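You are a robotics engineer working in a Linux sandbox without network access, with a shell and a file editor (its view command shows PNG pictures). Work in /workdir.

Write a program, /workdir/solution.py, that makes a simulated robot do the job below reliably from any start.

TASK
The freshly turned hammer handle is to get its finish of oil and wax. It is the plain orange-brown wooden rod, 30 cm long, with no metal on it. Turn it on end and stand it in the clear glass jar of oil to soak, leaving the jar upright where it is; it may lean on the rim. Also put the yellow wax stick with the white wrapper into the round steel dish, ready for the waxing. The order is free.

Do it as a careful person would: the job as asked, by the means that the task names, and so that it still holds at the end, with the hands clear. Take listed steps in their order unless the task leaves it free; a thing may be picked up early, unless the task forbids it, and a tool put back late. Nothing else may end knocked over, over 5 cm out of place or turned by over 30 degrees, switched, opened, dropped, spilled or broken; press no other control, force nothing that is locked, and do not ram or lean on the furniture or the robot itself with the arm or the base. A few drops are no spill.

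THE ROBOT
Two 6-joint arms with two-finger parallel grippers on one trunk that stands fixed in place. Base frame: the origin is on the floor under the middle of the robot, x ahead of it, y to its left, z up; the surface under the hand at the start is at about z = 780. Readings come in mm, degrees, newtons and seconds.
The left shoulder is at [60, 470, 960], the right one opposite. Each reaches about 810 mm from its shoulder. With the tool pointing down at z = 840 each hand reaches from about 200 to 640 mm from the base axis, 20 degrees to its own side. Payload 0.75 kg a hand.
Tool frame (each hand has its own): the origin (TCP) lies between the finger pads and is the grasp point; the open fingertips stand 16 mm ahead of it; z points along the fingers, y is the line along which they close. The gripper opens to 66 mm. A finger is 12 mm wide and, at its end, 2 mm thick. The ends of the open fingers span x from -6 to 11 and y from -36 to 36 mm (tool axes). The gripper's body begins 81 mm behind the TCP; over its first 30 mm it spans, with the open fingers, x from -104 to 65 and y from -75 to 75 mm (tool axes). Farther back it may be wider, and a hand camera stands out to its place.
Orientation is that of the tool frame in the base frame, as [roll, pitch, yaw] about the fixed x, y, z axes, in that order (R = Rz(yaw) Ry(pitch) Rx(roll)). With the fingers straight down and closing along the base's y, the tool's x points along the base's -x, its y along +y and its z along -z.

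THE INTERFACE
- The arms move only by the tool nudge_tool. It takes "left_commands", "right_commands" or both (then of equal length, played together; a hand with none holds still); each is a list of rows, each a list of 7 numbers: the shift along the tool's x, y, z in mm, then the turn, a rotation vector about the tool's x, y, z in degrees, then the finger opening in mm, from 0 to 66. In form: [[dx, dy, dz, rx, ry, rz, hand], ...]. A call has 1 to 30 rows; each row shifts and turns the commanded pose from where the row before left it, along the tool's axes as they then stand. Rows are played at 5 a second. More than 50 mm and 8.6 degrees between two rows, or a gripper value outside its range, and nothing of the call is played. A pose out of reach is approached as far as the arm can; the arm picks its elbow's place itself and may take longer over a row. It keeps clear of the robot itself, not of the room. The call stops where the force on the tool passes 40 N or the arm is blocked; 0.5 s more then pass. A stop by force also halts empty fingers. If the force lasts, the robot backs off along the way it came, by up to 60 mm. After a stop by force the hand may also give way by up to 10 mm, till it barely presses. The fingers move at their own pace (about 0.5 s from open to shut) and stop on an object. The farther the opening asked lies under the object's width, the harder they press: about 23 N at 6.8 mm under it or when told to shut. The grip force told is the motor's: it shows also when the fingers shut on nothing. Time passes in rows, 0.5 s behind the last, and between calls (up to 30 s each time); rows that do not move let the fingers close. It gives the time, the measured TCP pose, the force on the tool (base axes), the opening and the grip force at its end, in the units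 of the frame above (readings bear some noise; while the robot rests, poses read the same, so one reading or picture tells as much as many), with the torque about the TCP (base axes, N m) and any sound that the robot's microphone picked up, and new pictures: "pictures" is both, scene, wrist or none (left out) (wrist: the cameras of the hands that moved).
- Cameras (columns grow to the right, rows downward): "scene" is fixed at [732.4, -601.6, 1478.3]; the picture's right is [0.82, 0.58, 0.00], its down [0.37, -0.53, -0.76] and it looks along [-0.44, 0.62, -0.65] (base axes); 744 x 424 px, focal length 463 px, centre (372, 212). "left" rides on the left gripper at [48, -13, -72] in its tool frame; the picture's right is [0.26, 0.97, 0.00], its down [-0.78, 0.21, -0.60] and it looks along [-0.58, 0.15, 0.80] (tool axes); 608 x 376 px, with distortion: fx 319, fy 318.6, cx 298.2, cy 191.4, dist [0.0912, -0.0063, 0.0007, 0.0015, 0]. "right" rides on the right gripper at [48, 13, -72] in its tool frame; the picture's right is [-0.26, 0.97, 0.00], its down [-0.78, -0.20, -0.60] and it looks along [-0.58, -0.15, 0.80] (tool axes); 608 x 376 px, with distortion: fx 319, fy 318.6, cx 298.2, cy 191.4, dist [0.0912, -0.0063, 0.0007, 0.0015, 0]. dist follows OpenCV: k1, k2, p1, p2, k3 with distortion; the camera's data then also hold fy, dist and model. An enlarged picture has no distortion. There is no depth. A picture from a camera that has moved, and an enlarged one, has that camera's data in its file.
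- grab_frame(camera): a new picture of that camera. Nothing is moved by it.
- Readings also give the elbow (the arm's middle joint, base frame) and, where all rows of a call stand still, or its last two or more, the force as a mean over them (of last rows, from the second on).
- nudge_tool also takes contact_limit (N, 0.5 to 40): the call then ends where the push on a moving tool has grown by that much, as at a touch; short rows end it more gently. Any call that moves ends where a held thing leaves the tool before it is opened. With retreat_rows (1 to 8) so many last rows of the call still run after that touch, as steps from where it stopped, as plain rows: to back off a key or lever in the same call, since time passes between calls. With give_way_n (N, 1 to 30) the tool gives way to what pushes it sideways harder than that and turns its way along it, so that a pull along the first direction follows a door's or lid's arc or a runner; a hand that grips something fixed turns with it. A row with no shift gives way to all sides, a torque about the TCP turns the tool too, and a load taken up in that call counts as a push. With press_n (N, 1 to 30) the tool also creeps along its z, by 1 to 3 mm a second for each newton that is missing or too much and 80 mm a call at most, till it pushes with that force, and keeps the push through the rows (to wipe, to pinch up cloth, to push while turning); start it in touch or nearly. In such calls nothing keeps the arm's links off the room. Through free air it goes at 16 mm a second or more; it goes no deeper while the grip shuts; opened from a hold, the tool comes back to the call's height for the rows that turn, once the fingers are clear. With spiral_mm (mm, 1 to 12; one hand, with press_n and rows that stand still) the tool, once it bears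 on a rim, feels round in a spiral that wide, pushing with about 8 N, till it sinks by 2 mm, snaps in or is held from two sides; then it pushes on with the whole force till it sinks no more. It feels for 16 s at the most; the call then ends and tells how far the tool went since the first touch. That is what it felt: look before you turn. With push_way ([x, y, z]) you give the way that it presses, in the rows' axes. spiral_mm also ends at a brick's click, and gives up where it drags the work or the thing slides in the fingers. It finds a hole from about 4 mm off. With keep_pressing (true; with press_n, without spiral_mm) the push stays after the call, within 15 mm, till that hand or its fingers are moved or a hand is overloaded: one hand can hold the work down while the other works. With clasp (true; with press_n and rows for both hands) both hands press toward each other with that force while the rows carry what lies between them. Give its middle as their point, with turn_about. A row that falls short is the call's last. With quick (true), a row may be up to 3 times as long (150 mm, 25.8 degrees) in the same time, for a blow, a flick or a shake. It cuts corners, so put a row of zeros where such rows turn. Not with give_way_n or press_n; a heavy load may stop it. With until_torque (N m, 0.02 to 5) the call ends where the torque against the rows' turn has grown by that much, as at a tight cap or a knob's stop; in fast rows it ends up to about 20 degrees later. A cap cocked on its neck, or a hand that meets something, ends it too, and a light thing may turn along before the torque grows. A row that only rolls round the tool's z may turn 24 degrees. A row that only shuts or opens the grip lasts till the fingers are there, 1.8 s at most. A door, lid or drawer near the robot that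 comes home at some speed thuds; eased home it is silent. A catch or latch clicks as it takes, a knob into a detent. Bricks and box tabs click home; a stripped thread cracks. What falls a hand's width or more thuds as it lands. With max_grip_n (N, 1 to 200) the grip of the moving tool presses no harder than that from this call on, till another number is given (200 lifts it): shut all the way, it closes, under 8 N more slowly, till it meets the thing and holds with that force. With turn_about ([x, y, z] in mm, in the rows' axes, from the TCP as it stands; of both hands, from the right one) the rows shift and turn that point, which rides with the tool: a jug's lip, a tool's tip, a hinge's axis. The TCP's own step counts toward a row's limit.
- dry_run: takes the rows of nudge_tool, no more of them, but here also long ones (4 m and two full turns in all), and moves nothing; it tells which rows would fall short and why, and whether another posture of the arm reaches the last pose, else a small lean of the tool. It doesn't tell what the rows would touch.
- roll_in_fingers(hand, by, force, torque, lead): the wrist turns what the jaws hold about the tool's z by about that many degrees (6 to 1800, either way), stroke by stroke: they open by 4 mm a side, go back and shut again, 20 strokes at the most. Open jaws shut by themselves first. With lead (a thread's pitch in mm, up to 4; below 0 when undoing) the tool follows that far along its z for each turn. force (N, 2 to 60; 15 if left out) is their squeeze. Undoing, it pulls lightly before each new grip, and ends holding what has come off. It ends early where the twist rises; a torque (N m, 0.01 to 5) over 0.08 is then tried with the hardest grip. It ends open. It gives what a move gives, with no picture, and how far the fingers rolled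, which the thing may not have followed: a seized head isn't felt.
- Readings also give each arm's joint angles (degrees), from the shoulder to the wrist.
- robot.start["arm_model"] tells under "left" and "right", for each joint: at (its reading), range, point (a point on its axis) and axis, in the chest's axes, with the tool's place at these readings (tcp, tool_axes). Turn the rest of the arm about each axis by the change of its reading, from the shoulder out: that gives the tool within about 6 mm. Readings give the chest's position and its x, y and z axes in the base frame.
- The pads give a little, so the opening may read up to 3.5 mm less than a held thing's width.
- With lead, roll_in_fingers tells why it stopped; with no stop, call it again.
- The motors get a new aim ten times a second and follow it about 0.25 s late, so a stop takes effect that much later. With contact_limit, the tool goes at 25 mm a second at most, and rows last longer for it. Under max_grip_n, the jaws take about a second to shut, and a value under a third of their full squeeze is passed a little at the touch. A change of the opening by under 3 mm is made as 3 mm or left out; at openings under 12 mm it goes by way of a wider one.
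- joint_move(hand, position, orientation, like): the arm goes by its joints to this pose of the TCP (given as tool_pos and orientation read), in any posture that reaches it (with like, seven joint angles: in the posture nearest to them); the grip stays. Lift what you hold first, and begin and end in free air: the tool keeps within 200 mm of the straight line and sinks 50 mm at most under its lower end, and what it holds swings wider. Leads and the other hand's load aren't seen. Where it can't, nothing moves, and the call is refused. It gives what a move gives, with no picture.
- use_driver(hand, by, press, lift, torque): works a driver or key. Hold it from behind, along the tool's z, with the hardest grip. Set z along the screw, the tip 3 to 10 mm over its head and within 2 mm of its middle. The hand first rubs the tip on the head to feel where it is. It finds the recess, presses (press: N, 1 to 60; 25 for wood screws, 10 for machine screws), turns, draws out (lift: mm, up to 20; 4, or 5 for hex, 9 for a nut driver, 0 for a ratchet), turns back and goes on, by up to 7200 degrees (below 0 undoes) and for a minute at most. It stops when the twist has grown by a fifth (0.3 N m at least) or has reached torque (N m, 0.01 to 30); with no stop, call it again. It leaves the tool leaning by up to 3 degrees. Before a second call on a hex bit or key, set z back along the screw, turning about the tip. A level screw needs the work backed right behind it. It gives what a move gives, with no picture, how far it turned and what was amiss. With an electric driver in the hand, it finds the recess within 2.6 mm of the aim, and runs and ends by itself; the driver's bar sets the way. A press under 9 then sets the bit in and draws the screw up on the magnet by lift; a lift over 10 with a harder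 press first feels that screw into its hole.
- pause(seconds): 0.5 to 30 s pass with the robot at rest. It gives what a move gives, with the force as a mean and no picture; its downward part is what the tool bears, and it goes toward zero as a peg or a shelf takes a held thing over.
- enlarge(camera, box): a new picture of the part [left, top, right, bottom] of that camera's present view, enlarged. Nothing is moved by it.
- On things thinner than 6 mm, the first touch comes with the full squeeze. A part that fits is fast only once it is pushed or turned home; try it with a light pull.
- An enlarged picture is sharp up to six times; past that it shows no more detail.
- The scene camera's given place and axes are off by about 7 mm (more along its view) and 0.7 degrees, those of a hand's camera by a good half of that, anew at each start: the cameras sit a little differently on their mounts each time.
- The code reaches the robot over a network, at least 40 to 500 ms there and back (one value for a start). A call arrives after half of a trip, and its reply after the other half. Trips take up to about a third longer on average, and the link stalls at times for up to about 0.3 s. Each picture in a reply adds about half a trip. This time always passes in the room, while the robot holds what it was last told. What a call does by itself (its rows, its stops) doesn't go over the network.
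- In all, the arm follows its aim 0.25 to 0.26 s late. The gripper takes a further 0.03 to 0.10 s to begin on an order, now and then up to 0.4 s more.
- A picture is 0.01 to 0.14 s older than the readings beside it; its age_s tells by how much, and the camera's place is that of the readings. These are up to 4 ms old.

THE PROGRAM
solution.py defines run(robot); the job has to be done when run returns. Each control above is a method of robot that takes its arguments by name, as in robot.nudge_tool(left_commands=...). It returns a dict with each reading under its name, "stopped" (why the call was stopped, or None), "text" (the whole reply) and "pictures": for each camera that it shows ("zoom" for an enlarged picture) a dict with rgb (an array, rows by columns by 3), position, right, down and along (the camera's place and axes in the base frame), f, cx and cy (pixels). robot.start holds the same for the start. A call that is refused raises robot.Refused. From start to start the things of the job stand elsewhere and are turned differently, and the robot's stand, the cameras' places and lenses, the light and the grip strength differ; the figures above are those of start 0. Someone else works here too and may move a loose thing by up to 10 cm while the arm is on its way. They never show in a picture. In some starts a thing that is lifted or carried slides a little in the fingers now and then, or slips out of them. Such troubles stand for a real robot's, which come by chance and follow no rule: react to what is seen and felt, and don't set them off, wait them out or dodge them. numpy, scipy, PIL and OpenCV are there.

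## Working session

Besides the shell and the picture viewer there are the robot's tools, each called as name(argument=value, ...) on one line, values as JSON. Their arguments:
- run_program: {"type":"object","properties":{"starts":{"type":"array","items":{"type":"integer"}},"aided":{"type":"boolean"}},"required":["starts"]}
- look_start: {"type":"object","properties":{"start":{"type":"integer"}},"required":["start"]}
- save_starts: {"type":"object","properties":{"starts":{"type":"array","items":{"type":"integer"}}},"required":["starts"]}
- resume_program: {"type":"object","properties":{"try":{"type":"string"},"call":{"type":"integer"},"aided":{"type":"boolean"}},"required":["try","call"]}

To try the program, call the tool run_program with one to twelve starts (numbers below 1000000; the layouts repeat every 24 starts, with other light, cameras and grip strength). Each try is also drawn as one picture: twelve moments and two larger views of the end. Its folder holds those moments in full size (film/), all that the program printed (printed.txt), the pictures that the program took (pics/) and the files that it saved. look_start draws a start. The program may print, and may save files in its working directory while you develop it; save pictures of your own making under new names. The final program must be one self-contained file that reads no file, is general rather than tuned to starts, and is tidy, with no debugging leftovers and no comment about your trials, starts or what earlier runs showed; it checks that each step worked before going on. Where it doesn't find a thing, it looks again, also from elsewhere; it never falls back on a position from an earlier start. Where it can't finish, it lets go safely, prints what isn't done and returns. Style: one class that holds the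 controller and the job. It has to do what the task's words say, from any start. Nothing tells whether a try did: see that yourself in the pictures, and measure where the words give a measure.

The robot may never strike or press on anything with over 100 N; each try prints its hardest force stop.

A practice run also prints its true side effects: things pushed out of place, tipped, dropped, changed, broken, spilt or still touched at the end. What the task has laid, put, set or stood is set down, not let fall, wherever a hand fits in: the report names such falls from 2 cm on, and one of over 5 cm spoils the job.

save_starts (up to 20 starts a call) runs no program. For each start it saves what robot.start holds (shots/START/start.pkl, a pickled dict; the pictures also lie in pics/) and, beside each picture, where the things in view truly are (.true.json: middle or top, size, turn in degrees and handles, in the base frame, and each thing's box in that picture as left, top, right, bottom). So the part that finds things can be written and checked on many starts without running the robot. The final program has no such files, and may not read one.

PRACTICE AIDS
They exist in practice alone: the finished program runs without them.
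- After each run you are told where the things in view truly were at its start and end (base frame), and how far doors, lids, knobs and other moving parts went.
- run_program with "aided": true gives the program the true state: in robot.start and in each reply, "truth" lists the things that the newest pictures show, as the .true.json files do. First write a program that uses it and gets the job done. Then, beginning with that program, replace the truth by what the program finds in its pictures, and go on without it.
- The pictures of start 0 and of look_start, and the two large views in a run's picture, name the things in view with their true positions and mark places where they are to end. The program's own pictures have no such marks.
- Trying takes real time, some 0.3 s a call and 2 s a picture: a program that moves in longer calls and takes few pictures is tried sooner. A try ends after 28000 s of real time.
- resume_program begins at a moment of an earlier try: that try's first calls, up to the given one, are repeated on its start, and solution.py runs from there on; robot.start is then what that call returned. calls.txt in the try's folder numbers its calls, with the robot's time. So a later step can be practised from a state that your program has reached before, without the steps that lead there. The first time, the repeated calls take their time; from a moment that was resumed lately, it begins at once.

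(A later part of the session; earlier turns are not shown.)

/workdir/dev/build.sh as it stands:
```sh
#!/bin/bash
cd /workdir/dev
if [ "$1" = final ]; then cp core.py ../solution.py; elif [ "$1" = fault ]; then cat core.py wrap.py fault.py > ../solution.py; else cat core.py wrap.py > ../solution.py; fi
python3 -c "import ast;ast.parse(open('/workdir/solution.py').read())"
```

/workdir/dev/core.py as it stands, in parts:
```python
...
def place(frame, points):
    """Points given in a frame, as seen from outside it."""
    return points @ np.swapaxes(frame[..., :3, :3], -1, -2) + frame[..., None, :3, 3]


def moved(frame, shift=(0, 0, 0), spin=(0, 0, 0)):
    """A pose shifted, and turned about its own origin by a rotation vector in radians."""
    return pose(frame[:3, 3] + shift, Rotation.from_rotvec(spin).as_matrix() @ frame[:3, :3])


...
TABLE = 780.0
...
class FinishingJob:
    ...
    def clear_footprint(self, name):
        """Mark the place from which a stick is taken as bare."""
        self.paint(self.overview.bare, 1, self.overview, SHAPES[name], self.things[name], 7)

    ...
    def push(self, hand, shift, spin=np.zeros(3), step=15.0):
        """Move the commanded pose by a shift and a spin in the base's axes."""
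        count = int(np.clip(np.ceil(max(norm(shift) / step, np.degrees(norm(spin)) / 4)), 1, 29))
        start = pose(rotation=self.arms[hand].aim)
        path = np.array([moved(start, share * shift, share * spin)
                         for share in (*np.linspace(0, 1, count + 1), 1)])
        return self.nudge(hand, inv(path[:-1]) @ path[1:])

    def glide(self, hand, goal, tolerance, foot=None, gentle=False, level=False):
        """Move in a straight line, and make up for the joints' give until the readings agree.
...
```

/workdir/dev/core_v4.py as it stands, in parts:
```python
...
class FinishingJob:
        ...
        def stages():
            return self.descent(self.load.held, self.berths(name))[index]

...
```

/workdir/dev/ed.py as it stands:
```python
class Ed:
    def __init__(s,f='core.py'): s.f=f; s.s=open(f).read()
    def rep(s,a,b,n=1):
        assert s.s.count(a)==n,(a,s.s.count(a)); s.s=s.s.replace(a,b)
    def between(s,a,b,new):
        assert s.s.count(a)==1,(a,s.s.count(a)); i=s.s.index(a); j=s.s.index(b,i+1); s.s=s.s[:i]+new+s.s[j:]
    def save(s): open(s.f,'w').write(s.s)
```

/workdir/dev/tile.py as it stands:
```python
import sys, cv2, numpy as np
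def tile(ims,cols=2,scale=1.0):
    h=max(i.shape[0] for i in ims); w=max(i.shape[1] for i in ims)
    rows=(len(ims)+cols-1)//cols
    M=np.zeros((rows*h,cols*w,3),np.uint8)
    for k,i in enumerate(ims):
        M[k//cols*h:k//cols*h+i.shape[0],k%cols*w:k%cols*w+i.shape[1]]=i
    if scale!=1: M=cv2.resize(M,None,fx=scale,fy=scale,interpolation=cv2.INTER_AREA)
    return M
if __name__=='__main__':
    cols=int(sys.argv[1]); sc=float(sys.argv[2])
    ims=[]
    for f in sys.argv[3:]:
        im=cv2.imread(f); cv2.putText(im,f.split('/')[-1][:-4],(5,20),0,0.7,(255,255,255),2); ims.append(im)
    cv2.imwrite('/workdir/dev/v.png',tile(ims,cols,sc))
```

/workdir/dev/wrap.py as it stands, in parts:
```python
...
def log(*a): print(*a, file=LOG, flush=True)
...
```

```bash
cd /workdir/dev && cp core_v7.py core.py && python3 - <<'EOF'
from ed import Ed
e=Ed()
R=e.rep
R("""        self.load = None        # what is held""","""        self.dropped = set()    # sticks that slipped from a height and were not taken up again
        self.load = None        # what is held""")
R("""            print(f'Done: the {name} is in the {stick.vessel}.' if name in self.done else
                  f'Not done: the {name} is not seen in the {stick.vessel}.')
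""","""            if name not in self.done:
                print(f'Not done: the {name} is not seen in the {stick.vessel}.')
            elif name in self.dropped:
                print(f'Not done as asked: the {name} fell into the {stick.vessel}.')
            else:
                print(f'Done: the {name} is in the {stick.vessel}.')
""")
R("""        self.clear_footprint(name)
        arm.way_out = self.things[name] @ stages[-1]
""","""        self.dropped.discard(name)
        self.clear_footprint(name)
        arm.way_out = self.things[name] @ stages[-1]
""")
R("""                self.load = None
                del self.things[name]
                raise RuntimeError(f'the {name} slipped out of the fingers')
""","""                self.load = None
                if self.things.pop(name)[2, 3] > TABLE + 75:
                    self.dropped.add(name)
                raise RuntimeError(f'the {name} slipped out of the fingers')
""")
e.save()
EOF
cd ..; grep -B14 -A3 "stays 24 mm" runs/027_start237/log.txt | cut -c1-210; echo -----; grep -B9 -A2 "SETBACK RuntimeError('the left arm was stopped" runs/027_start236/log.txt | cut -c1-210
```

```text
   #12 swing l [ 21.9 -27.8 109.2  -2.1 100.4  -4.8] -> [ 0.2 -1.  -0.1  0.  -0.3  0.1] at [ 248.1  379.6 1104.4] gap 66.0 t 17.7
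   #13 fingers r 44 -> 43.9 0.2
   #14 swing r [ 41.4  39.4  59.7   9.7  54.4 -26.4] -> [ 0.1 -1.5  0.4 -0.4  0.7  0.3] at [502.7 -34.7 944.7] gap 43.9 t 21.5
[8] #18 refresh() -> False: s:d 0.86/1.00 s:w 0.98/1.00 s:w 0.17/1.00 s:j 0.67/1.00
   #19 push r [ -1.   -1.9 -68.1] [-3.7  4.2  0.5] got [ -1.3  -2.  -66.6] [-3.5  3.9  0.5] F [-14.6 -13.1   1.5] gap 43.9 z 878.1
[9] #20 look({'wax': 17.5}, ['right'], True) -> True: r:w 0.95/0.68 r:d 0.14/0.10 r:j 0.65/0.54 r:h 0.00/0.00
      bias l [ -1.5 -20.9   1.9] [ 1.9 -2.1 -1.4] r [-2.  -5.  -0.2] [-2.1 -0.9  4.7]
   #21 push r [ 13.1  38.4 -39.5] [-6.7  0.5  1.4] got [ 17.1  38.7 -40.6] [-6.7  0.6  1.4] F [-19.4 -20.8  -0.1] gap 43.9 z 835.7
   #22 push r [-4.  -0.3  0. ] [-0. -0.  0.] got [ -7.8  -4.  -24.9] [-1.5  1.5  0. ] F [25.6 25.2 -5.2] gap 43.9 z 810.8
   #23 push r [ 3.8  3.7 26. ] [ 0. -0. -0.] got [ 6.2  6.7 49.3] [ 1.6 -1.6  0.1] F [-11.5 -11.6   1.9] gap 43.9 z 860.1
   #24 push r [ -2.4  -3.  -23.3] [-0.  0. -0.] got [ -5.4  -6.4 -48.3] [-1.6  1.5 -0.1] F [20.5 21.4 -4.8] gap 43.9 z 811.8
   #25 push r [ 3.   3.4 25. ] [ 0. -0. -0.] got [ 5.8  6.9 50.8] [ 1.8 -1.7  0.2] F [-8.7 -7.6  1.6] gap 43.9 z 862.6
   #26 push r [ -2.8  -3.5 -25.8] [-0.  0. -0.] got [ -6.   -6.9 -50.8] [-1.7  1.7 -0.3] F [20.3 20.2 -4.7] gap 43.9 z 811.8
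   #27 push r [ 3.2  3.4 25. ] [ 0. -0.  0.] got [ 5.6  6.5 48.2] [ 1.6 -1.5  0.1] F [-13.  -13.9   0.9] gap 43.9 z 860.0
SETBACK RuntimeError('the right hand stays 24 mm short of its goal')
   #28 push r [-16.4 -31.5  16.6] [-0.   0.1  0.3] got [-18.5 -34.   -4. ] [-1.5  1.5  0. ] F [23.2 22.5 -1.8] gap 43.9 z 856.0
   #29 swing r [ 28.2 -26.3 107.8  -2.1  99.5  -1.8] -> [ 0.2 -1.1 -0.2  0.1 -0.2 -0.2] at [ 248.  -379.8 1104.6] gap 43.9 t 40.1
[10] #31 find('dish', None) -> None: s:d 0.84/1.00
-----
   #155 push l [ 4.  -5.8 33.3] [-2.4 -1.4 -0. ] got [ 4.2 -9.9 31.9] [-2.2 -1.1 -0.2] F [ 2.4 -6.6 -8.5] gap 23.2 z 858.7
PUT
[39] #157 refresh() -> False: s:d 0.77/0.95 s:j 0.74/1.00
   #157 fingers r 66.0 -> 65.5 0.0
   #158 swing r [ 24.1  29.1  54.7  35.   78.3 -62.1] -> [ 0.  -2.1  1.2 -0.7 -0.1  0.2] at [ 514.6 -152.5 1079.9] gap 65.5 t 180.6
[40] #160 look({'jar': 18}, ['scene', 'right'], False) -> True: s:j 0.72/1.00 r:j 0.77/1.00
      bias l [-1.   2.5 -1.4] [-2.8 -2.3  0.9] r [ -8.7 -17.6   0.5] [-1.9 -1.  -0.3]
      held [ 7.3  0.  14.3] axis [-86.5  -0.  -50.2] rel [-196.1 -273.3   72.6] dir [ -2.3 100.   -0.5] TRUE [-197. -272.   72.] 88 -6.0
   #161 stopped: stopped (left hand): the force on the tool passed its limit at 40 N (the readings are from
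SETBACK RuntimeError('the left arm was stopped: stopped (left hand): the force on the tool passed its limit at 40 N (the readings are from after the stop); the commanded pose is now the measured one')
PUT
[41] #163 refresh() -> False: s:j 0.73/1.00
   #163 fingers r 66.0 -> 65.5 0.1
[42] #165 look({'jar': 18}, ['scene', 'right'], False) -> True: s:j 0.70/1.00 r:j 0.79/1.00
      bias l [-1.   2.5 -1.4] [-2.8 -2.3  0.9] r [-11.  -23.1  -4.3] [-1.7 -1.9 -0.2]
      held [ 7.3  0.  14.3] axis [-86.5  -0.  -50.2] rel [ -88.4 -176.9  202.5] dir [30.2 69.5 65.2] TRUE [ -89. -173.  202.] 128 7.0
   #166 stopped: stopped (left hand): the force on the tool passed its limit at 40 N (the readings are from
SETBACK RuntimeError('the left arm was stopped: stopped (left hand): the force on the tool passed its limit at 40 N (the readings are from after the stop); the commanded pose is now the measured one')
PUT
[43] #168 refresh() -> False: s:j 0.72/1.00
```

```bash
cd /workdir; grep -A14 "^\[43\]" runs/027_start236/log.txt | cut -c1-200; grep "GRASP handle\|#14[4-9] swing\|#15[0-4] " runs/027_start236/log.txt | cut -c1-200; cd dev; python3 tile.py 2 0.85 ../runs/027_start236/d42_0.jpg ../runs/027_start236/d42_1.jpg ../runs/027_start236/d44_0.jpg ../runs/027_start236/d44_1.jpg
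```

```text
[43] #168 refresh() -> False: s:j 0.72/1.00
   #168 fingers r 66.0 -> 65.5 0.0
   #169 swing r [ 45.7  12.   79.1   7.9  54.6 -16.1] -> [-0.2  0.6 -0.5  0.5  0.7 -0.3] at [ 406.2  -95.8 1064.5] gap 65.5 t 189.3
[44] #171 look({'jar': 18}, ['scene', 'right'], False) -> True: s:j 0.71/1.00 r:j 0.77/0.66
      bias l [-1.   2.5 -1.4] [-2.8 -2.3  0.9] r [-16.  -31.4  -2. ] [-1.1 -0.3 -0.3]
      held [ 7.3  0.  14.3] axis [-86.5  -0.  -50.2] rel [ -49.5 -112.3  223. ] dir [25.9 50.4 82.4] TRUE [ -50. -108.  221.] 142 9.0
   #172 swing l [ 40.2  23.6  62.2 -42.7  55.7  73.7] -> [ 0.2  1.1 -0.9  0.7  0.9  0. ] at [ 586.3  170.5 1110.7] gap 23.2 t 191.8
   #173 swing l [ 42.   22.4  71.8 -47.9  45.3  63.6] -> [-0.1  1.1 -0.3  0.2  0.7  0.7] at [ 578.5  148.5 1075.7] gap 23.2 t 192.8
[45] #175 look({'handle': 60, 'jar': 18}, ['scene', 'right'], False) -> True: s:h 1.00/0.91 s:j 0.81/0.92 r:h 0.83/0.73 r:j 0.77/0.94
      bias l [-1.1 10.  -1.4] [-2.7 -2.3  0.6] r [-10.  -20.4  -5.8] [-1.1  0.6 -0.9]
      held [10.9  0.  18.1] axis [-90.8   0.  -42. ] rel [  1.5   9.2 277.2] dir [10.2  1.4 99.5] TRUE [  2.   8. 279.] 174 -2.0
      berth [  0.   0. 100.] cost [0. 0.]
   #176 push l [-3.3 -9.2 -0.3] [ 0.7 -5.8 -1. ] got [-2.5 -8.4  0.2] [ 1.  -5.7 -1.9] F [ 19.  -17.6   0.5] gap 23.2 z 1075.9
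[46] #178 look({'handle': 60, 'jar': 18}, ['scene', 'right'], False) -> True: s:h 1.00/0.90 s:j 0.79/0.90 r:h 0.87/0.74 r:j 0.79/0.94
      bias l [-1.1 10.8 -1.4] [-2.8 -2.3  0.8] r [ -7.1 -15.   -3.6] [-1.1  1.4 -0.7]
GRASP handle left at 15 tilt -30 lean -12 x-1.0 flip 0 1.4s
[38] #150 look({'handle': 17.5}, ['left'], True) -> True: l:h 0.98/0.48 l:d 0.00/0.00 l:j 0.00/0.00
   #151 push l [  9.3 -19.5 -30.6] [-1.8 -0.1 -0.2] got [  8.4 -15.8 -30.7] [-1.6 -0.1  0.2] F [-12.   20.4   4.5] gap 58.0 z 804.8
   #152 push l [ 0.9 -3.7  0.1] [-0.  0. -0.] got [ 2.5 -4.6 -0.1] [-0.3 -0.2 -0. ] F [-13.1  25.3   3.2] gap 58.0 z 804.7
   #153 fingers l 0 -> 23.5 25.8
   #154 push l [ 0.  0. 55.] [0. 0. 0.] got [-4.   5.8 21.7] [2.4 1.4 0. ] F [  0.6  -1.1 -10.5] gap 23.2 z 826.8
```

View /workdir/dev/v.png

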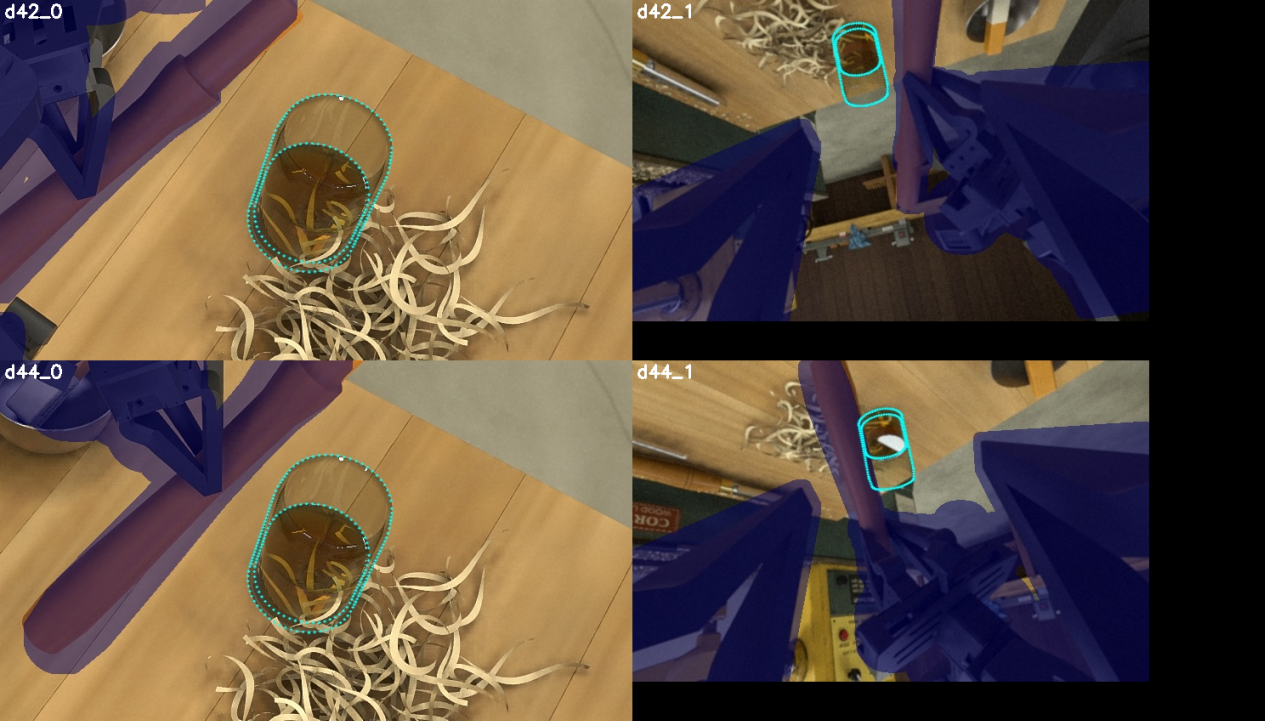

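```bash
cd /workdir/dev && python3 - <<'EOF'
from ed import Ed
e=Ed()
R=e.rep
R("""        stops = 0
        for attempt in range(8):
""","""        stops, before = 0, np.zeros(3)
        for attempt in range(8):
""")
R("""            shift = miss + (place(tool, point) - place(moved(tool, spin=spin * askew), point))[0]
            stops += self.push(hand, shift, spin * askew, step=7 if gentle else 15)
""","""            # An arm that has overshot would swing back as far, so it gets half the correction.
            overshot, before = miss @ before < -0.5 * before @ before, miss
            turned = (place(moved(tool, spin=spin * askew), point) - place(tool, point))[0]
            stops += self.push(hand, miss / (1 + overshot) - turned, spin * askew,
                               step=7 if gentle else 15)
""")
e.save()
EOF
sed -n '/    def glide/,/    def withdraw/p' core.py; ./build.sh; cd ..; python3 - <<'EOF'
# how glides behaved so far: runs of pushes whose height got worse
import re,glob
import numpy as np
for f in sorted(glob.glob('runs/02[4-7]_*/log.txt')+glob.glob('runs/019_*/log.txt')):
    for l in open(f):
        if 'push' in l:
            v=[np.array([float(x) for x in g.split()]) for g in re.findall(r'\[([^\]]*)\]',l)]
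            if v[2][2]-min(v[0][2],0)<-17: print(f.split('/')[1],l.strip()[:150])
EOF
```

```text
    def glide(self, hand, goal, tolerance, foot=None, gentle=False, level=False):
        """Move in a straight line, and make up for the joints' give until the readings agree.

        What counts is the tool's origin or, if given, a point of the load; its height counts
        fully only with level. A hand that comes down on something eases off and stays there.
        """
        point = np.zeros(3) if foot is None else place(self.load.held, foot)[0]
        stops, before = 0, np.zeros(3)
        for attempt in range(8):
            tool = self.tool(hand)
            miss, spin = (place(goal, point) - place(tool, point))[0], offset(tool, goal)[1]
            if not level and -15 < miss[2] < 8:
                miss[2] = 0
            askew = np.degrees(norm(spin)) > (1.5 if attempt == 0 else max(2.5, tolerance))
            if attempt > 0 and self.arms[hand].pressing:
                self.push(hand, UP * 7)
                break
            if stops > 1 or attempt == 7 or (norm(miss) < tolerance and not askew):
                break
            # An arm that has overshot would swing back as far, so it gets half the correction.
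            overshot, before = miss @ before < -0.5 * before @ before, miss
            turned = (place(moved(tool, spin=spin * askew), point) - place(tool, point))[0]
            stops += self.push(hand, miss / (1 + overshot) - turned, spin * askew,
                               step=7 if gentle else 15)
        if norm(miss) > tolerance + 6:
            raise RuntimeError(f'the {hand} hand stays {norm(miss):.0f} mm short of its goal')

    def withdraw(self, hand, goal):
019_start100 #95 push r [-44.4 -76.1 -18.5] [0. 0. 0.] got [-46.6 -75.8 -35.8] [-1.1  1.6  0.5] F [ 14.1  12.2 -12.1] gap 58.1 z 920.4
024_start113 #46 push r [-2.1 -4.5  0. ] [-0.  0. -0.] got [ -2.7  -7.2 -20.7] [-1.7  0.7 -0.2] F [ 7.6 21.1 -5.2] gap 24.0 z 896.8
024_start113 #100 push r [-19.  -11.2 -37.2] [ 2.5  1.1 -5.3] got [-13.8  -9.6 -66.3] [ 0.4  2.1 -5.3] F [24.2 23.6 -7.4] gap 23.2 z 1028.3
025_start124 #39 push r [ -1.  -11.6 -19.3] [ 1.8 -4.9  2.7] got [  0.  -13.7 -37. ] [ 0.2 -3.4  2.2] F [12.4 20.5 -3. ] gap 23.9 z 876.7
027_start233 #177 push r [-17.7   7.4 -21.3] [-2.   0.5 -0.1] got [-13.6   9.7 -42.8] [-3.8  1.   0.2] F [16.6 15.5 -6.8] gap 24.1 z 1055.6
027_start237 #22 push r [-4.  -0.3  0. ] [-0. -0.  0.] got [ -7.8  -4.  -24.9] [-1.5  1.5  0. ] F [25.6 25.2 -5.2] gap 43.9 z 810.8
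027_start237 #24 push r [ -2.4  -3.  -23.3] [-0.  0. -0.] got [ -5.4  -6.4 -48.3] [-1.6  1.5 -0.1] F [20.5 21.4 -4.8] gap 43.9 z 811.8
027_start237 #26 push r [ -2.8  -3.5 -25.8] [-0.  0. -0.] got [ -6.   -6.9 -50.8] [-1.7  1.7 -0.3] F [20.3 20.2 -4.7] gap 43.9 z 811.8
027_start237 #149 push r [-2.5 -7.1  0. ] [-0.  0.  0.] got [ -1.5  -1.2 -23.8] [-1.4  1.3  0.3] F [17.8 18.1 -3.3] gap 24.1 z 1076.0
```

```bash
cd /workdir/dev && python3 - <<'EOF'
from ed import Ed
e=Ed()
R=e.rep
R("foot=None, gentle=False, level=False):","foot=None, gentle=False, headroom=15):")
R("""        What counts is the tool's origin or, if given, a point of the load; its height counts
        fully only with level. A hand that comes down on something eases off and stays there.
""","""        What counts is the tool's origin or, if given, a point of the load; it may stay above the
        goal by the headroom. A hand that comes down on something eases off and stays there.
""")
R("if not level and -15 < miss[2] < 8:","if -headroom < miss[2] < min(headroom, 8):")
R("2.5, gentle=True, level=True)","2.5, gentle=True, headroom=0)")
R("""        for stage, slack, rise in ((0, 60, 30), (1, 24, 70)):
""","""        for stage, slack, rise, headroom in ((0, 60, 30, 45), (1, 24, 70, 15)):
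""")
R("self.glide(hand, stages[stage], 2, foot, gentle=stage > 0)","self.glide(hand, stages[stage], 2, foot, gentle=stage > 0, headroom=headroom)")
e.save()
EOF
awk 'length>100{print NR": "$0}' core.py; grep -n "level" core.py; ./build.sh; cp core.py core_v8.py
```

```text
(no output)
```

run_program(starts=[133,134,135,136,137,138,139,140,141,142,143,144])

```text
start 133: the program ran to its end; ended at 246 s after 193 calls; force stops 0; side effects: none; picture: runs/028_start133/film.png
truly, at the start (base frame, mm): hammer handle middle [393.0, -270.0, 796.0], turned 0.0 degrees; jar of finishing oil middle [630.0, -21.0, 835.0], turned 161.0 degrees; wax stick middle [606.0, -133.0, 791.0], turned 48.0 degrees; steel oil dish middle [452.0, 104.0, 803.0], turned 118.0 degrees; centre punch middle [517.0, -328.0, 786.0], turned -86.0 degrees
truly, at the end (base frame, mm): hammer handle middle [607.0, -4.0, 933.0], turned 38.0 degrees; jar of finishing oil middle [630.0, -21.0, 835.0], turned 161.0 degrees; wax stick middle [455.0, 106.0, 816.0], turned 37.0 degrees; steel oil dish middle [451.0, 102.0, 803.0], turned 118.0 degrees; centre punch middle [517.0, -328.0, 786.0], turned -86.0 degrees; coarse sanding block middle [530.0, -540.0, 795.0], turned -94.0 degrees
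truly, parts that move: caliper leg turns from 0 (shut) to 45 (open) degrees: 0 at the start, 0 to 0 on the way, 0 at the end; banjo lock lever turns from 0 (shut) to 50 (open) degrees: -0 at the start, -0 to -0 on the way, -0 at the end; tool rest lock lever turns from 0 (shut) to 90 (open) degrees: -0 at the start, -0 to -0 on the way, -0 at the end; tool rest post slides from -24 (shut) to 25 (open) mm: -0 at the start, -0 to -0 on the way, -0 at the end; tool rest turns from -25 (shut) to 25 (open) degrees: -0 at the start, -0 to -0 on the way, -0 at the end
Setback: the wax would not line up with the dish
Setback: the wax would not line up with the dish
Done: the wax is in the dish.
Done: the handle is in the jar.

start 134: the program ran to its end; ended at 171 s after 171 calls; force stops 0; side effects: none; picture: runs/028_start134/film.png
truly, at the start (base frame, mm): hammer handle middle [393.0, -170.0, 796.0], turned 0.0 degrees; jar of finishing oil middle [537.0, 80.0, 835.0], turned -165.0 degrees; wax stick middle [491.0, -49.0, 791.0], turned -39.0 degrees; steel oil dish middle [479.0, 226.0, 803.0], turned 65.0 degrees; centre punch middle [517.0, -228.0, 786.0], turned -86.0 degrees; caliper leg middle [596.0, -212.0, 784.0], turned to 0.0 degrees (shut 0.0, open 45.0)
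truly, at the end (base frame, mm): hammer handle middle [535.0, 78.0, 934.0], turned 45.0 degrees; jar of finishing oil middle [537.0, 80.0, 835.0], turned -165.0 degrees; wax stick middle [472.0, 228.0, 817.0], turned -16.0 degrees; steel oil dish middle [479.0, 226.0, 803.0], turned 65.0 degrees; coarse sanding block middle [530.0, -440.0, 795.0], turned -94.0 degrees
truly, parts that move: caliper leg turns from 0 (shut) to 45 (open) degrees: 0 at the start, 0 to 0 on the way, 0 at the end
Done: the wax is in the dish.
Done: the handle is in the jar.

start 135: the program ran to its end; ended at 181 s after 119 calls; force stops 0; side effects: none; picture: runs/028_start135/film.png
truly, at the start (base frame, mm): hammer handle middle [393.0, -120.0, 796.0], turned 0.0 degrees; jar of finishing oil middle [536.0, 225.0, 835.0], turned 14.0 degrees; wax stick middle [484.0, 3.0, 791.0], turned -75.0 degrees; steel oil dish middle [306.0, 159.0, 803.0], turned -14.0 degrees; centre punch middle [517.0, -178.0, 786.0], turned -86.0 degrees; caliper leg middle [596.0, -162.0, 784.0], turned to 0.0 degrees (shut 0.0, open 45.0)
truly, at the end (base frame, mm): hammer handle middle [537.0, 226.0, 934.0], turned 35.0 degrees; jar of finishing oil middle [536.0, 225.0, 835.0], turned 14.0 degrees; wax stick middle [310.0, 166.0, 817.0], turned -90.0 degrees; steel oil dish middle [306.0, 159.0, 803.0], turned -13.0 degrees; coarse sanding block middle [530.0, -390.0, 795.0], turned -94.0 degrees
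truly, parts that move: caliper leg turns from 0 (shut) to 45 (open) degrees: 0 at the start, 0 to 0 on the way, 0 at the end; left bench drawer slides from 0 (shut) to 340 (open) mm: 0 at the start, 0 to 0 on the way, 0 at the end
Done: the wax is in the dish.
Done: the handle is in the jar.

start 136: the program ran to its end; ended at 178 s after 120 calls; force stops 0; side effects: none; picture: runs/028_start136/film.png
truly, at the start (base frame, mm): hammer handle middle [393.0, -220.0, 796.0], turned 0.0 degrees; jar of finishing oil middle [517.0, 138.0, 835.0], turned -140.0 degrees; wax stick middle [537.0, -172.0, 791.0], turned 5.0 degrees; steel oil dish middle [360.0, 65.0, 803.0], turned 108.0 degrees; centre punch middle [517.0, -278.0, 786.0], turned -86.0 degrees; caliper leg middle [596.0, -261.0, 784.0], turned to 0.0 degrees (shut 0.0, open 45.0)
truly, at the end (base frame, mm): hammer handle middle [514.0, 137.0, 934.0], turned 75.0 degrees; jar of finishing oil middle [517.0, 138.0, 835.0], turned -140.0 degrees; wax stick middle [370.0, 73.0, 818.0], turned 28.0 degrees; steel oil dish middle [360.0, 65.0, 803.0], turned 108.0 degrees; centre punch middle [517.0, -278.0, 786.0], turned -86.0 degrees; coarse sanding block middle [530.0, -490.0, 795.0], turned -94.0 degrees
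truly, parts that move: caliper leg turns from 0 (shut) to 45 (open) degrees: 0 at the start, 0 to 0 on the way, 0 at the end; banjo lock lever turns from 0 (shut) to 50 (open) degrees: -0 at the start, -0 to -0 on the way, -0 at the end; tool rest lock lever turns from 0 (shut) to 90 (open) degrees: 0 at the start, 0 to 0 on the way, 0 at the end
Done: the wax is in the dish.
Done: the handle is in the jar.

start 137: the program ran to its end; ended at 252 s after 203 calls; force stops 0; side effects: none; picture: runs/028_start137/film.png
truly, at the start (base frame, mm): hammer handle middle [393.0, -170.0, 796.0], turned 0.0 degrees; jar of finishing oil middle [622.0, 52.0, 835.0], turned 178.0 degrees; wax stick middle [519.0, -89.0, 791.0], turned 167.0 degrees; steel oil dish middle [412.0, 168.0, 803.0], turned 94.0 degrees; centre punch middle [517.0, -228.0, 786.0], turned -86.0 degrees
truly, at the end (base frame, mm): hammer handle middle [625.0, 85.0, 927.0], turned 71.0 degrees; jar of finishing oil middle [622.0, 52.0, 835.0], turned 178.0 degrees; wax stick middle [414.0, 172.0, 816.0], turned -107.0 degrees; steel oil dish middle [412.0, 167.0, 803.0], turned 94.0 degrees; coarse sanding block middle [530.0, -440.0, 795.0], turned -94.0 degrees; centre punch middle [517.0, -228.0, 786.0], turned -86.0 degrees
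truly, parts that move: caliper leg turns from 0 (shut) to 45 (open) degrees: 0 at the start, 0 to 0 on the way, 0 at the end; banjo lock lever turns from 0 (shut) to 50 (open) degrees: -0 at the start, -0 to -0 on the way, -0 at the end; right bench drawer slides from 0 (shut) to 340 (open) mm: 0 at the start, 0 to 0 on the way, 0 at the end; tool rest lock lever turns from 0 (shut) to 90 (open) degrees: 0 at the start, 0 to 0 on the way, 0 at the end; tool rest post slides from -24 (shut) to 25 (open) mm: -0 at the start, -0 to -0 on the way, -0 at the end; tool rest turns from -25 (shut) to 25 (open) degrees: 0 at the start, 0 to 0 on the way, 0 at the end
Setback: the handle caught on something on its way down
Done: the wax is in the dish.
Done: the handle is in the jar.

start 138: the program ran to its end; ended at 185 s after 160 calls; force stops 0; side effects: none; picture: runs/028_start138/film.png
truly, at the start (base frame, mm): hammer handle middle [393.0, -120.0, 796.0], turned 0.0 degrees; jar of finishing oil middle [584.0, 78.0, 835.0], turned 26.0 degrees; wax stick middle [506.0, -69.0, 791.0], turned 29.0 degrees; steel oil dish middle [457.0, 219.0, 803.0], turned 103.0 degrees; centre punch middle [517.0, -178.0, 786.0], turned -86.0 degrees; caliper leg middle [596.0, -162.0, 784.0], turned to 0.0 degrees (shut 0.0, open 45.0)
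truly, at the end (base frame, mm): hammer handle middle [585.0, 74.0, 934.0], turned 58.0 degrees; jar of finishing oil middle [584.0, 78.0, 835.0], turned 26.0 degrees; wax stick middle [461.0, 224.0, 816.0], turned 59.0 degrees; steel oil dish middle [457.0, 219.0, 803.0], turned 103.0 degrees; coarse sanding block middle [530.0, -390.0, 795.0], turned -94.0 degrees
truly, parts that move: caliper leg turns from 0 (shut) to 45 (open) degrees: 0 at the start, 0 to 0 on the way, 0 at the end; tool rest lock lever turns from 0 (shut) to 90 (open) degrees: 0 at the start, 0 to 0 on the way, 0 at the end; banjo lock lever turns from 0 (shut) to 50 (open) degrees: -0 at the start, -0 to -0 on the way, -0 at the end
Done: the wax is in the dish.
Done: the handle is in the jar.

start 139: the program ran to its end; ended at 146 s after 116 calls; force stops 0; side effects: none; picture: runs/028_start139/film.png
truly, at the start (base frame, mm): hammer handle middle [393.0, -120.0, 796.0], turned 0.0 degrees; jar of finishing oil middle [524.0, 106.0, 835.0], turned -173.0 degrees; wax stick middle [528.0, 23.0, 791.0], turned -14.0 degrees; steel oil dish middle [338.0, 211.0, 803.0], turned -70.0 degrees; centre punch middle [517.0, -178.0, 786.0], turned -86.0 degrees
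truly, at the end (base frame, mm): hammer handle middle [524.0, 101.0, 934.0], turned 75.0 degrees; jar of finishing oil middle [524.0, 106.0, 835.0], turned -173.0 degrees; wax stick middle [335.0, 207.0, 816.0], turned 16.0 degrees; steel oil dish middle [340.0, 211.0, 803.0], turned -70.0 degrees; coarse sanding block middle [530.0, -390.0, 795.0], turned -94.0 degrees
truly, parts that move: caliper leg turns from 0 (shut) to 45 (open) degrees: 0 at the start, 0 to 0 on the way, 0 at the end
Done: the wax is in the dish.
Done: the handle is in the jar.

start 140: the program ran to its end; ended at 425 s after 305 calls; force stops 0; side effects: none; picture: runs/028_start140/film.png
truly, at the start (base frame, mm): hammer handle middle [393.0, -120.0, 796.0], turned 0.0 degrees; jar of finishing oil middle [593.0, 148.0, 835.0], turned -46.0 degrees; wax stick middle [573.0, -20.0, 791.0], turned 66.0 degrees; steel oil dish middle [366.0, 170.0, 803.0], turned 110.0 degrees; centre punch middle [517.0, -178.0, 786.0], turned -86.0 degrees
truly, at the end (base frame, mm): hammer handle middle [597.0, 171.0, 934.0], turned 7.0 degrees; jar of finishing oil middle [593.0, 148.0, 835.0], turned -46.0 degrees; wax stick middle [421.0, 155.0, 817.0], turned 75.0 degrees; steel oil dish middle [417.0, 147.0, 803.0], turned 111.0 degrees; coarse sanding block middle [530.0, -390.0, 795.0], turned -94.0 degrees
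truly, parts that move: caliper leg turns from 0 (shut) to 45 (open) degrees: 0 at the start, 0 to 0 on the way, 0 at the end
Setback: the handle slipped out of the fingers
Setback: the fingers missed the handle
Setback: the handle slipped out of the fingers
Setback: the handle slipped out of the fingers
Setback: the handle slipped out of the fingers
Setback: the handle slipped out of the fingers
Done: the wax is in the dish.
Done: the handle is in the jar.

start 141: the program ran to its end; ended at 187 s after 138 calls; force stops 0; side effects: none; picture: runs/028_start141/film.png
truly, at the start (base frame, mm): hammer handle middle [393.0, -170.0, 796.0], turned 0.0 degrees; jar of finishing oil middle [615.0, 16.0, 835.0], turned -159.0 degrees; wax stick middle [517.0, -11.0, 791.0], turned -118.0 degrees; steel oil dish middle [333.0, 189.0, 803.0], turned -2.0 degrees; centre punch middle [517.0, -228.0, 786.0], turned -86.0 degrees; caliper leg middle [596.0, -211.0, 784.0], turned to 0.0 degrees (shut 0.0, open 45.0); outside calipers middle [645.0, -236.0, 781.0], turned -90.0 degrees
truly, at the end (base frame, mm): hammer handle middle [615.0, 8.0, 934.0], turned 55.0 degrees; jar of finishing oil middle [615.0, 16.0, 835.0], turned -159.0 degrees; wax stick middle [338.0, 198.0, 817.0], turned -118.0 degrees; steel oil dish middle [333.0, 187.0, 803.0], turned -2.0 degrees; coarse sanding block middle [530.0, -440.0, 795.0], turned -94.0 degrees
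truly, parts that move: caliper leg turns from 0 (shut) to 45 (open) degrees: 0 at the start, 0 to 0 on the way, 0 at the end; left bench drawer slides from 0 (shut) to 340 (open) mm: 0 at the start, 0 to 0 on the way, 0 at the end; tool rest lock lever turns from 0 (shut) to 90 (open) degrees: 0 at the start, 0 to 0 on the way, 0 at the end; banjo lock lever turns from 0 (shut) to 50 (open) degrees: -0 at the start, -0 to -0 on the way, -0 at the end; tool rest post slides from -24 (shut) to 25 (open) mm: -0 at the start, -0 to -0 on the way, -0 at the end; tool rest turns from -25 (shut) to 25 (open) degrees: 0 at the start, 0 to 0 on the way, 0 at the end
Done: the wax is in the dish.
Done: the handle is in the jar.

start 142: the program ran to its end; ended at 148 s after 112 calls; force stops 0; side effects: none; picture: runs/028_start142/film.png
truly, at the start (base frame, mm): hammer handle middle [393.0, -220.0, 796.0], turned 0.0 degrees; jar of finishing oil middle [498.0, 91.0, 835.0], turned -80.0 degrees; wax stick middle [525.0, -147.0, 791.0], turned -171.0 degrees; steel oil dish middle [356.0, 60.0, 803.0], turned -129.0 degrees; centre punch middle [517.0, -278.0, 786.0], turned -86.0 degrees; caliper leg middle [596.0, -261.0, 784.0], turned to 0.0 degrees (shut 0.0, open 45.0); coarse sanding block middle [530.0, -490.0, 795.0], turned -94.0 degrees; outside calipers middle [645.0, -286.0, 781.0], turned -90.0 degrees; fine sanding block middle [620.0, -490.0, 795.0], turned -78.0 degrees
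truly, at the end (base frame, mm): hammer handle middle [500.0, 84.0, 934.0], turned 51.0 degrees; jar of finishing oil middle [498.0, 91.0, 835.0], turned -80.0 degrees; wax stick middle [366.0, 61.0, 817.0], turned -164.0 degrees; steel oil dish middle [356.0, 60.0, 803.0], turned -129.0 degrees; centre punch middle [517.0, -278.0, 786.0], turned -86.0 degrees; coarse sanding block middle [530.0, -490.0, 795.0], turned -94.0 degrees
truly, parts that move: caliper leg turns from 0 (shut) to 45 (open) degrees: 0 at the start, 0 to 0 on the way, 0 at the end
Done: the wax is in the dish.
Done: the handle is in the jar.

start 143: the program ran to its end; ended at 211 s after 158 calls; force stops 0; side effects: none; picture: runs/028_start143/film.png
truly, at the start (base frame, mm): hammer handle middle [393.0, -220.0, 796.0], turned 0.0 degrees; jar of finishing oil middle [604.0, 17.0, 835.0], turned -55.0 degrees; wax stick middle [519.0, -95.0, 791.0], turned -35.0 degrees; steel oil dish middle [298.0, 174.0, 803.0], turned 31.0 degrees; centre punch middle [517.0, -278.0, 786.0], turned -86.0 degrees; caliper leg middle [596.0, -261.0, 784.0], turned to 0.0 degrees (shut 0.0, open 45.0)
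truly, at the end (base frame, mm): hammer handle middle [601.0, 16.0, 934.0], turned 33.0 degrees; jar of finishing oil middle [604.0, 17.0, 835.0], turned -55.0 degrees; wax stick middle [300.0, 173.0, 816.0], turned 44.0 degrees; steel oil dish middle [296.0, 170.0, 803.0], turned 30.0 degrees; coarse sanding block middle [530.0, -490.0, 795.0], turned -94.0 degrees; centre punch middle [517.0, -278.0, 786.0], turned -86.0 degrees
truly, parts that move: caliper leg turns from 0 (shut) to 45 (open) degrees: 0 at the start, 0 to 0 on the way, 0 at the end; banjo lock lever turns from 0 (shut) to 50 (open) degrees: -0 at the start, -0 to -0 on the way, -0 at the end; left bench drawer slides from 0 (shut) to 340 (open) mm: 0 at the start, 0 to 0 on the way, 0 at the end; tool rest lock lever turns from 0 (shut) to 90 (open) degrees: 0 at the start, 0 to 0 on the way, 0 at the end
Setback: the wax would not line up with the dish
Done: the wax is in the dish.
Done: the handle is in the jar.

start 144: the program ran to its end; ended at 151 s after 123 calls; force stops 1, the hardest at 40 N; side effects: none; picture: runs/028_start144/film.png
truly, at the start (base frame, mm): hammer handle middle [393.0, -220.0, 796.0], turned 0.0 degrees; jar of finishing oil middle [532.0, 104.0, 835.0], turned 59.0 degrees; wax stick middle [580.0, -40.0, 791.0], turned 70.0 degrees; steel oil dish middle [297.0, 132.0, 803.0], turned -40.0 degrees; centre punch middle [517.0, -278.0, 786.0], turned -86.0 degrees
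truly, at the end (base frame, mm): hammer handle middle [530.0, 100.0, 934.0], turned 77.0 degrees; jar of finishing oil middle [532.0, 104.0, 835.0], turned 59.0 degrees; wax stick middle [300.0, 136.0, 816.0], turned -100.0 degrees; steel oil dish middle [297.0, 130.0, 803.0], turned -41.0 degrees; centre punch middle [517.0, -278.0, 786.0], turned -86.0 degrees; coarse sanding block middle [530.0, -490.0, 795.0], turned -94.0 degrees
truly, parts that move: caliper leg turns from 0 (shut) to 45 (open) degrees: 0 at the start, 0 to 0 on the way, 0 at the end; banjo lock lever turns from 0 (shut) to 50 (open) degrees: -0 at the start, -0 to -0 on the way, -0 at the end; tool rest lock lever turns from 0 (shut) to 90 (open) degrees: 0 at the start, 0 to 0 on the way, 0 at the end
Setback: the right arm was stopped: stopped (right hand): the force on the tool passed its limit at 40 N (the readings are from after the stop); the commanded pose is now the measured one
Done: the wax is in the dish.
Done: the handle is in the jar.
```

```bash
cd /workdir; awk '/GRASP handle/{p=1} p' runs/028_start140/log.txt | grep -v "swing\|in_vessel\|find('jar\|refresh" | cut -c1-190 | head -75
```

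```text
GRASP handle left at 15 tilt -30 lean -12 x-1.0 flip 0 1.2s
   #107 fingers l 58 -> 58.0 0.1
   #112 push l [ -1.3  -0.3 -68.9] [ 4.9  2.9 -0.1] got [ -1.8  -0.4 -67.4] [ 4.6  2.9 -0.3] F [-9.7 18.5  1.4] gap 58.0 z 879.9
[28] #113 look({'handle': 17.5}, ['left'], True) -> True: l:h 1.00/0.58 l:d 0.04/0.11 l:j 0.00/0.00
      bias l [ 12.3   8.3 -10.4] [-3.2 -1.5 -0.1] r [ 6.3 -2.7  1.1] [ 2.4  2.6 -1. ]
   #114 push l [  7.3  -7.7 -31.3] [-3.8 -0.1 -0.6] got [  7.  -11.9 -26.1] [-4.6 -0.5 -0.4] F [ 1.4 -6.   5.2] gap 58.0 z 844.4
   #115 push l [0.3 4.2 0. ] [ 0.  0. -0.] got [-0.1  4.9 -7.3] [ 0.6  0.4 -0.1] F [ 5.6 -9.9  3.3] gap 58.0 z 837.1
[29] #116 look({'handle': 17.5}, ['left'], True) -> True: l:h 0.99/0.48 l:d 0.00/0.00 l:j 0.00/0.00
      bias l [ 10.5   5.  -11.6] [-3.1 -2.7  0.1] r [ 6.3 -2.7  1.1] [ 2.4  2.6 -1. ]
   #117 push l [ 10.2 -20.  -30.8] [-0.  0. -0.] got [ 10.5 -15.7 -30.6] [-0.1  0.   0.2] F [-12.9  22.7   3.5] gap 58.0 z 805.3
   #118 push l [-0.3 -4.3 -0.2] [-0.  0. -0.] got [ 0.5 -4.5 -0.9] [0. 0. 0.] F [-13.5  23.9   3. ] gap 58.0 z 804.4
   #119 fingers l 0 -> 20.1 28.7
   #120 stopped: stopped in row 4 (left hand): the held thing left the tool; the commanded pose is now the 
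SETBACK RuntimeError('the handle slipped out of the fingers')
   #121 fingers l 44 -> 43.9 0.1
   #122 push l [-2.  -0.7 40.6] [-1.7 -1.1 -0. ] got [-1.1  0.4 24.3] [-0.7 -0.5  0.2] F [ 13.1 -22.4  -6.6] gap 43.9 z 842.6
   #123 push l [-0.9 -1.1 16.3] [-1.  -0.5 -0.2] got [-0.8 -0.3 14.4] [-0.6 -0.5 -0.3] F [ 16.  -25.2  -3. ] gap 43.9 z 857.0
      at [590.8 149.2 780. ] [100.   0.   0.] False
[32] #130 find('handle', None) -> None: s:h 0.99/1.00 s:h 0.57/1.00 s:h 0.12/0.89 s:h 0.16/0.91
      at [ 422.5 -118.8  796.3] [ -2.9 100.    0. ] False
GRASP handle left at 15 tilt -30 lean -12 x-1.0 flip 0 0.4s
   #131 fingers l 58 -> 57.8 0.0
   #136 push l [ -1.8  -0.8 -70. ] [4.7 3.1 0.1] got [ -2.4  -1.1 -67.5] [4.1 3.2 0.3] F [-7.2 12.6  1.9] gap 57.8 z 880.9
[34] #137 look({'handle': 17.5}, ['left'], True) -> True: l:h 1.00/0.59 l:d 0.02/0.12 l:j 0.00/0.00
      bias l [ 11.3   8.1 -10.1] [-3.4 -1.2 -0.1] r [ 6.3 -2.7  1.1] [ 2.4  2.6 -1. ]
   #138 push l [  8.5  -7.2 -32.6] [-3.2 -0.4 -0.7] got [  8.1 -11.  -28.7] [-3.5 -0.7 -0.7] F [ 2.5 -4.7  5.3] gap 57.8 z 843.1
   #139 push l [0.4 3.8 0. ] [ 0.  0. -0.] got [-0.4  4.  -7. ] [ 0.6  0.3 -0. ] F [  6.1 -11.1   3.2] gap 57.8 z 836.1
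[35] #140 look({'handle': 17.5}, ['left'], True) -> True: l:h 0.99/0.47 l:d 0.00/0.00 l:j 0.00/0.00
      bias l [ 10.    4.9 -12.1] [-3.7 -2.4 -0.1] r [ 6.3 -2.7  1.1] [ 2.4  2.6 -1. ]
   #141 push l [ 10.1 -19.6 -29.1] [-1.6 -0.2 -0.1] got [  9.5 -17.2 -28.2] [-1.4 -0.1 -0.1] F [-15.9  22.6   3.6] gap 57.8 z 805.9
   #142 push l [ 0.6 -2.4 -0.9] [-0. -0.  0.] got [ 1.5 -2.4 -0.6] [-0.2 -0.1 -0. ] F [-12.4  19.2   4.1] gap 57.8 z 805.3
   #143 stopped: stopped in row 4 (left hand): the held thing left the tool; the commanded pose is now the 
   #144 fingers l 0 -> 0.0 23.7
   #145 fingers l 58 -> 58.1 0.1
SETBACK RuntimeError('the fingers missed the handle')
   #146 push l [-19.2  32.1  64.6] [1.3 0.4 0.2] got [-20.8  31.6  49.7] [2.1 1.4 0.2] F [ 13.5 -22.   -5.3] gap 58.1 z 863.4
      at [590.8 149.2 780. ] [100.   0.   0.] False
[38] #153 find('handle', None) -> None: s:h 0.99/1.00 s:h 0.60/1.00 s:h 0.10/0.89 s:h 0.09/0.88
      at [ 424.  -120.   796.3] [ -1.7 100.    0. ] False
GRASP handle left at 30 tilt -30 lean -12 x-1.0 flip 0 0.4s
   #153 fingers l 58 -> 58.1 0.0
   #158 push l [ -0.9  -0.4 -68.9] [ 4.4  2.9 -0.1] got [  0.3  -0.5 -68.7] [ 3.9  2.6 -0.1] F [-10.7  18.7   1.5] gap 58.1 z 878.6
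[40] #159 look({'handle': 17.5}, ['left'], True) -> True: l:h 0.99/0.54 l:d 0.03/0.11 l:j 0.00/0.00
      bias l [ 11.3   8.1 -10.1] [-3.4 -1.1 -0. ] r [ 6.3 -2.7  1.1] [ 2.4  2.6 -1. ]
   #160 push l [  6.5  -7.6 -30.3] [-3.2  0.1 -0.5] got [  5.6 -11.6 -23.6] [-3.6 -0.4 -0.9] F [ 3.1 -5.5  5.3] gap 58.1 z 845.9
   #161 push l [0.9 4.  0. ] [0. 0. 0.] got [ 0.8  3.6 -5.5] [0.3 0.2 0. ] F [ 4.6 -9.4  3.8] gap 58.1 z 840.4
[41] #162 look({'handle': 17.5}, ['left'], True) -> True: l:h 0.98/0.49 l:d 0.00/0.00 l:j 0.00/0.00
      bias l [  9.8   5.2 -11. ] [-3.5 -2.2  0.1] r [ 6.3 -2.7  1.1] [ 2.4  2.6 -1. ]
   #163 push l [  9.4 -19.4 -34.5] [-0.  0.  0.] got [  9.7 -14.7 -35.8] [0.  0.2 0.2] F [-14.4  21.5   2.9] gap 58.1 z 803.7
   #164 push l [-0.3 -4.7  1.3] [-0. -0.  0.] got [-0.7 -5.2  1.4] [-0.1  0.2 -0. ] F [-15.3  24.1   3.9] gap 58.1 z 805.1
   #165 fingers l 0 -> 21.4 30.7
   #166 stopped: stopped in row 4 (left hand): the held thing left the tool; the commanded pose is now the 
SETBACK RuntimeError('the handle slipped out of the fingers')
   #167 fingers l 44 -> 43.9 0.0
   #168 push l [-1.   0.2 34.4] [-1.5 -1.  -0.1] got [-0.9  2.2  9.4] [ 0.1 -0.4 -0.1] F [ 16.3 -25.   -5.4] gap 43.9 z 833.8
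   #169 push l [-0.1 -2.  25. ] [-1.6 -0.6 -0. ] got [-0.1 -2.7 24.5] [-1.7 -0.5 -0.1] F [ 11.3 -20.1  -6.3] gap 43.9 z 858.3
      at [590.6 149.  780. ] [100.   0.   0.] False
[44] #176 find('handle', None) -> None: s:h 0.99/1.00 s:h 0.62/1.00 s:h 0.17/0.94 s:h 0.12/0.87
      at [ 417.7 -120.4  796.3] [ -2.6 100.    0. ] False
GRASP handle left at 30 tilt -30 lean -12 x-1.0 flip 0 0.2s
   #177 fingers l 58 -> 57.8 0.1
   #182 push l [ -2.   -0.8 -68.2] [4.6 3.3 0.1] got [ -2.3  -2.1 -65.9] [4.2 3.2 0.3] F [-13.1  20.8   0.2] gap 57.8 z 880.7
[46] #183 look({'handle': 17.5}, ['left'], True) -> True: l:h 0.98/0.55 l:d 0.03/0.17 l:j 0.00/0.00
      bias l [ 11.5   7.5 -10.7] [-3.3 -1.4 -0.1] r [ 6.3 -2.7  1.1] [ 2.4  2.6 -1. ]
   #184 push l [  8.1  -5.7 -31.8] [-3.5 -0.3 -0.9] got [  6.6  -9.2 -27.3] [-3.9 -0.5 -1. ] F [ 3.1 -5.9  6.8] gap 57.8 z 843.7
   #185 push l [1.5 3.5 0. ] [0. 0. 0.] got [ 2.1  3.2 -3.2] [0.1 0.1 0. ] F [ 4.4 -8.6  4.9] gap 57.8 z 840.5
[47] #186 look({'handle': 17.5}, ['left'], True) -> True: l:h 0.98/0.49 l:d 0.00/0.00 l:j 0.00/0.00
      bias l [  9.7   4.5 -12.2] [-3.6 -2.5  0. ] r [ 6.3 -2.7  1.1] [ 2.4  2.6 -1. ]
   #187 push l [  9.1 -19.3 -34. ] [-0.  0.  0.] got [  8.8 -13.8 -36.8] [0.4 0.3 0.2] F [-14.2  22.    3.7] gap 57.8 z 802.2
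   #188 push l [ 0.3 -5.5  2.8] [-0. -0. -0.] got [ 0.7 -5.6  3.2] [-0.2 -0.1  0.1] F [-14.7  23.3   4.1] gap 57.8 z 805.4
   #189 fingers l 0 -> 20.1 30.4
   #190 stopped: stopped in row 3 (left hand): the held thing left the tool; the commanded pose is now the 
SETBACK RuntimeError('the handle slipped out of the fingers')
   #191 fingers l 44 -> 43.9 0.1
   #192 push l [-7.9  2.6 39.8] [-1.  -0.5  0.1] got [-6.   5.1 16. ] [0.3 0.2 0.2] F [ 14.5 -20.7  -6.5] gap 43.9 z 835.0
```

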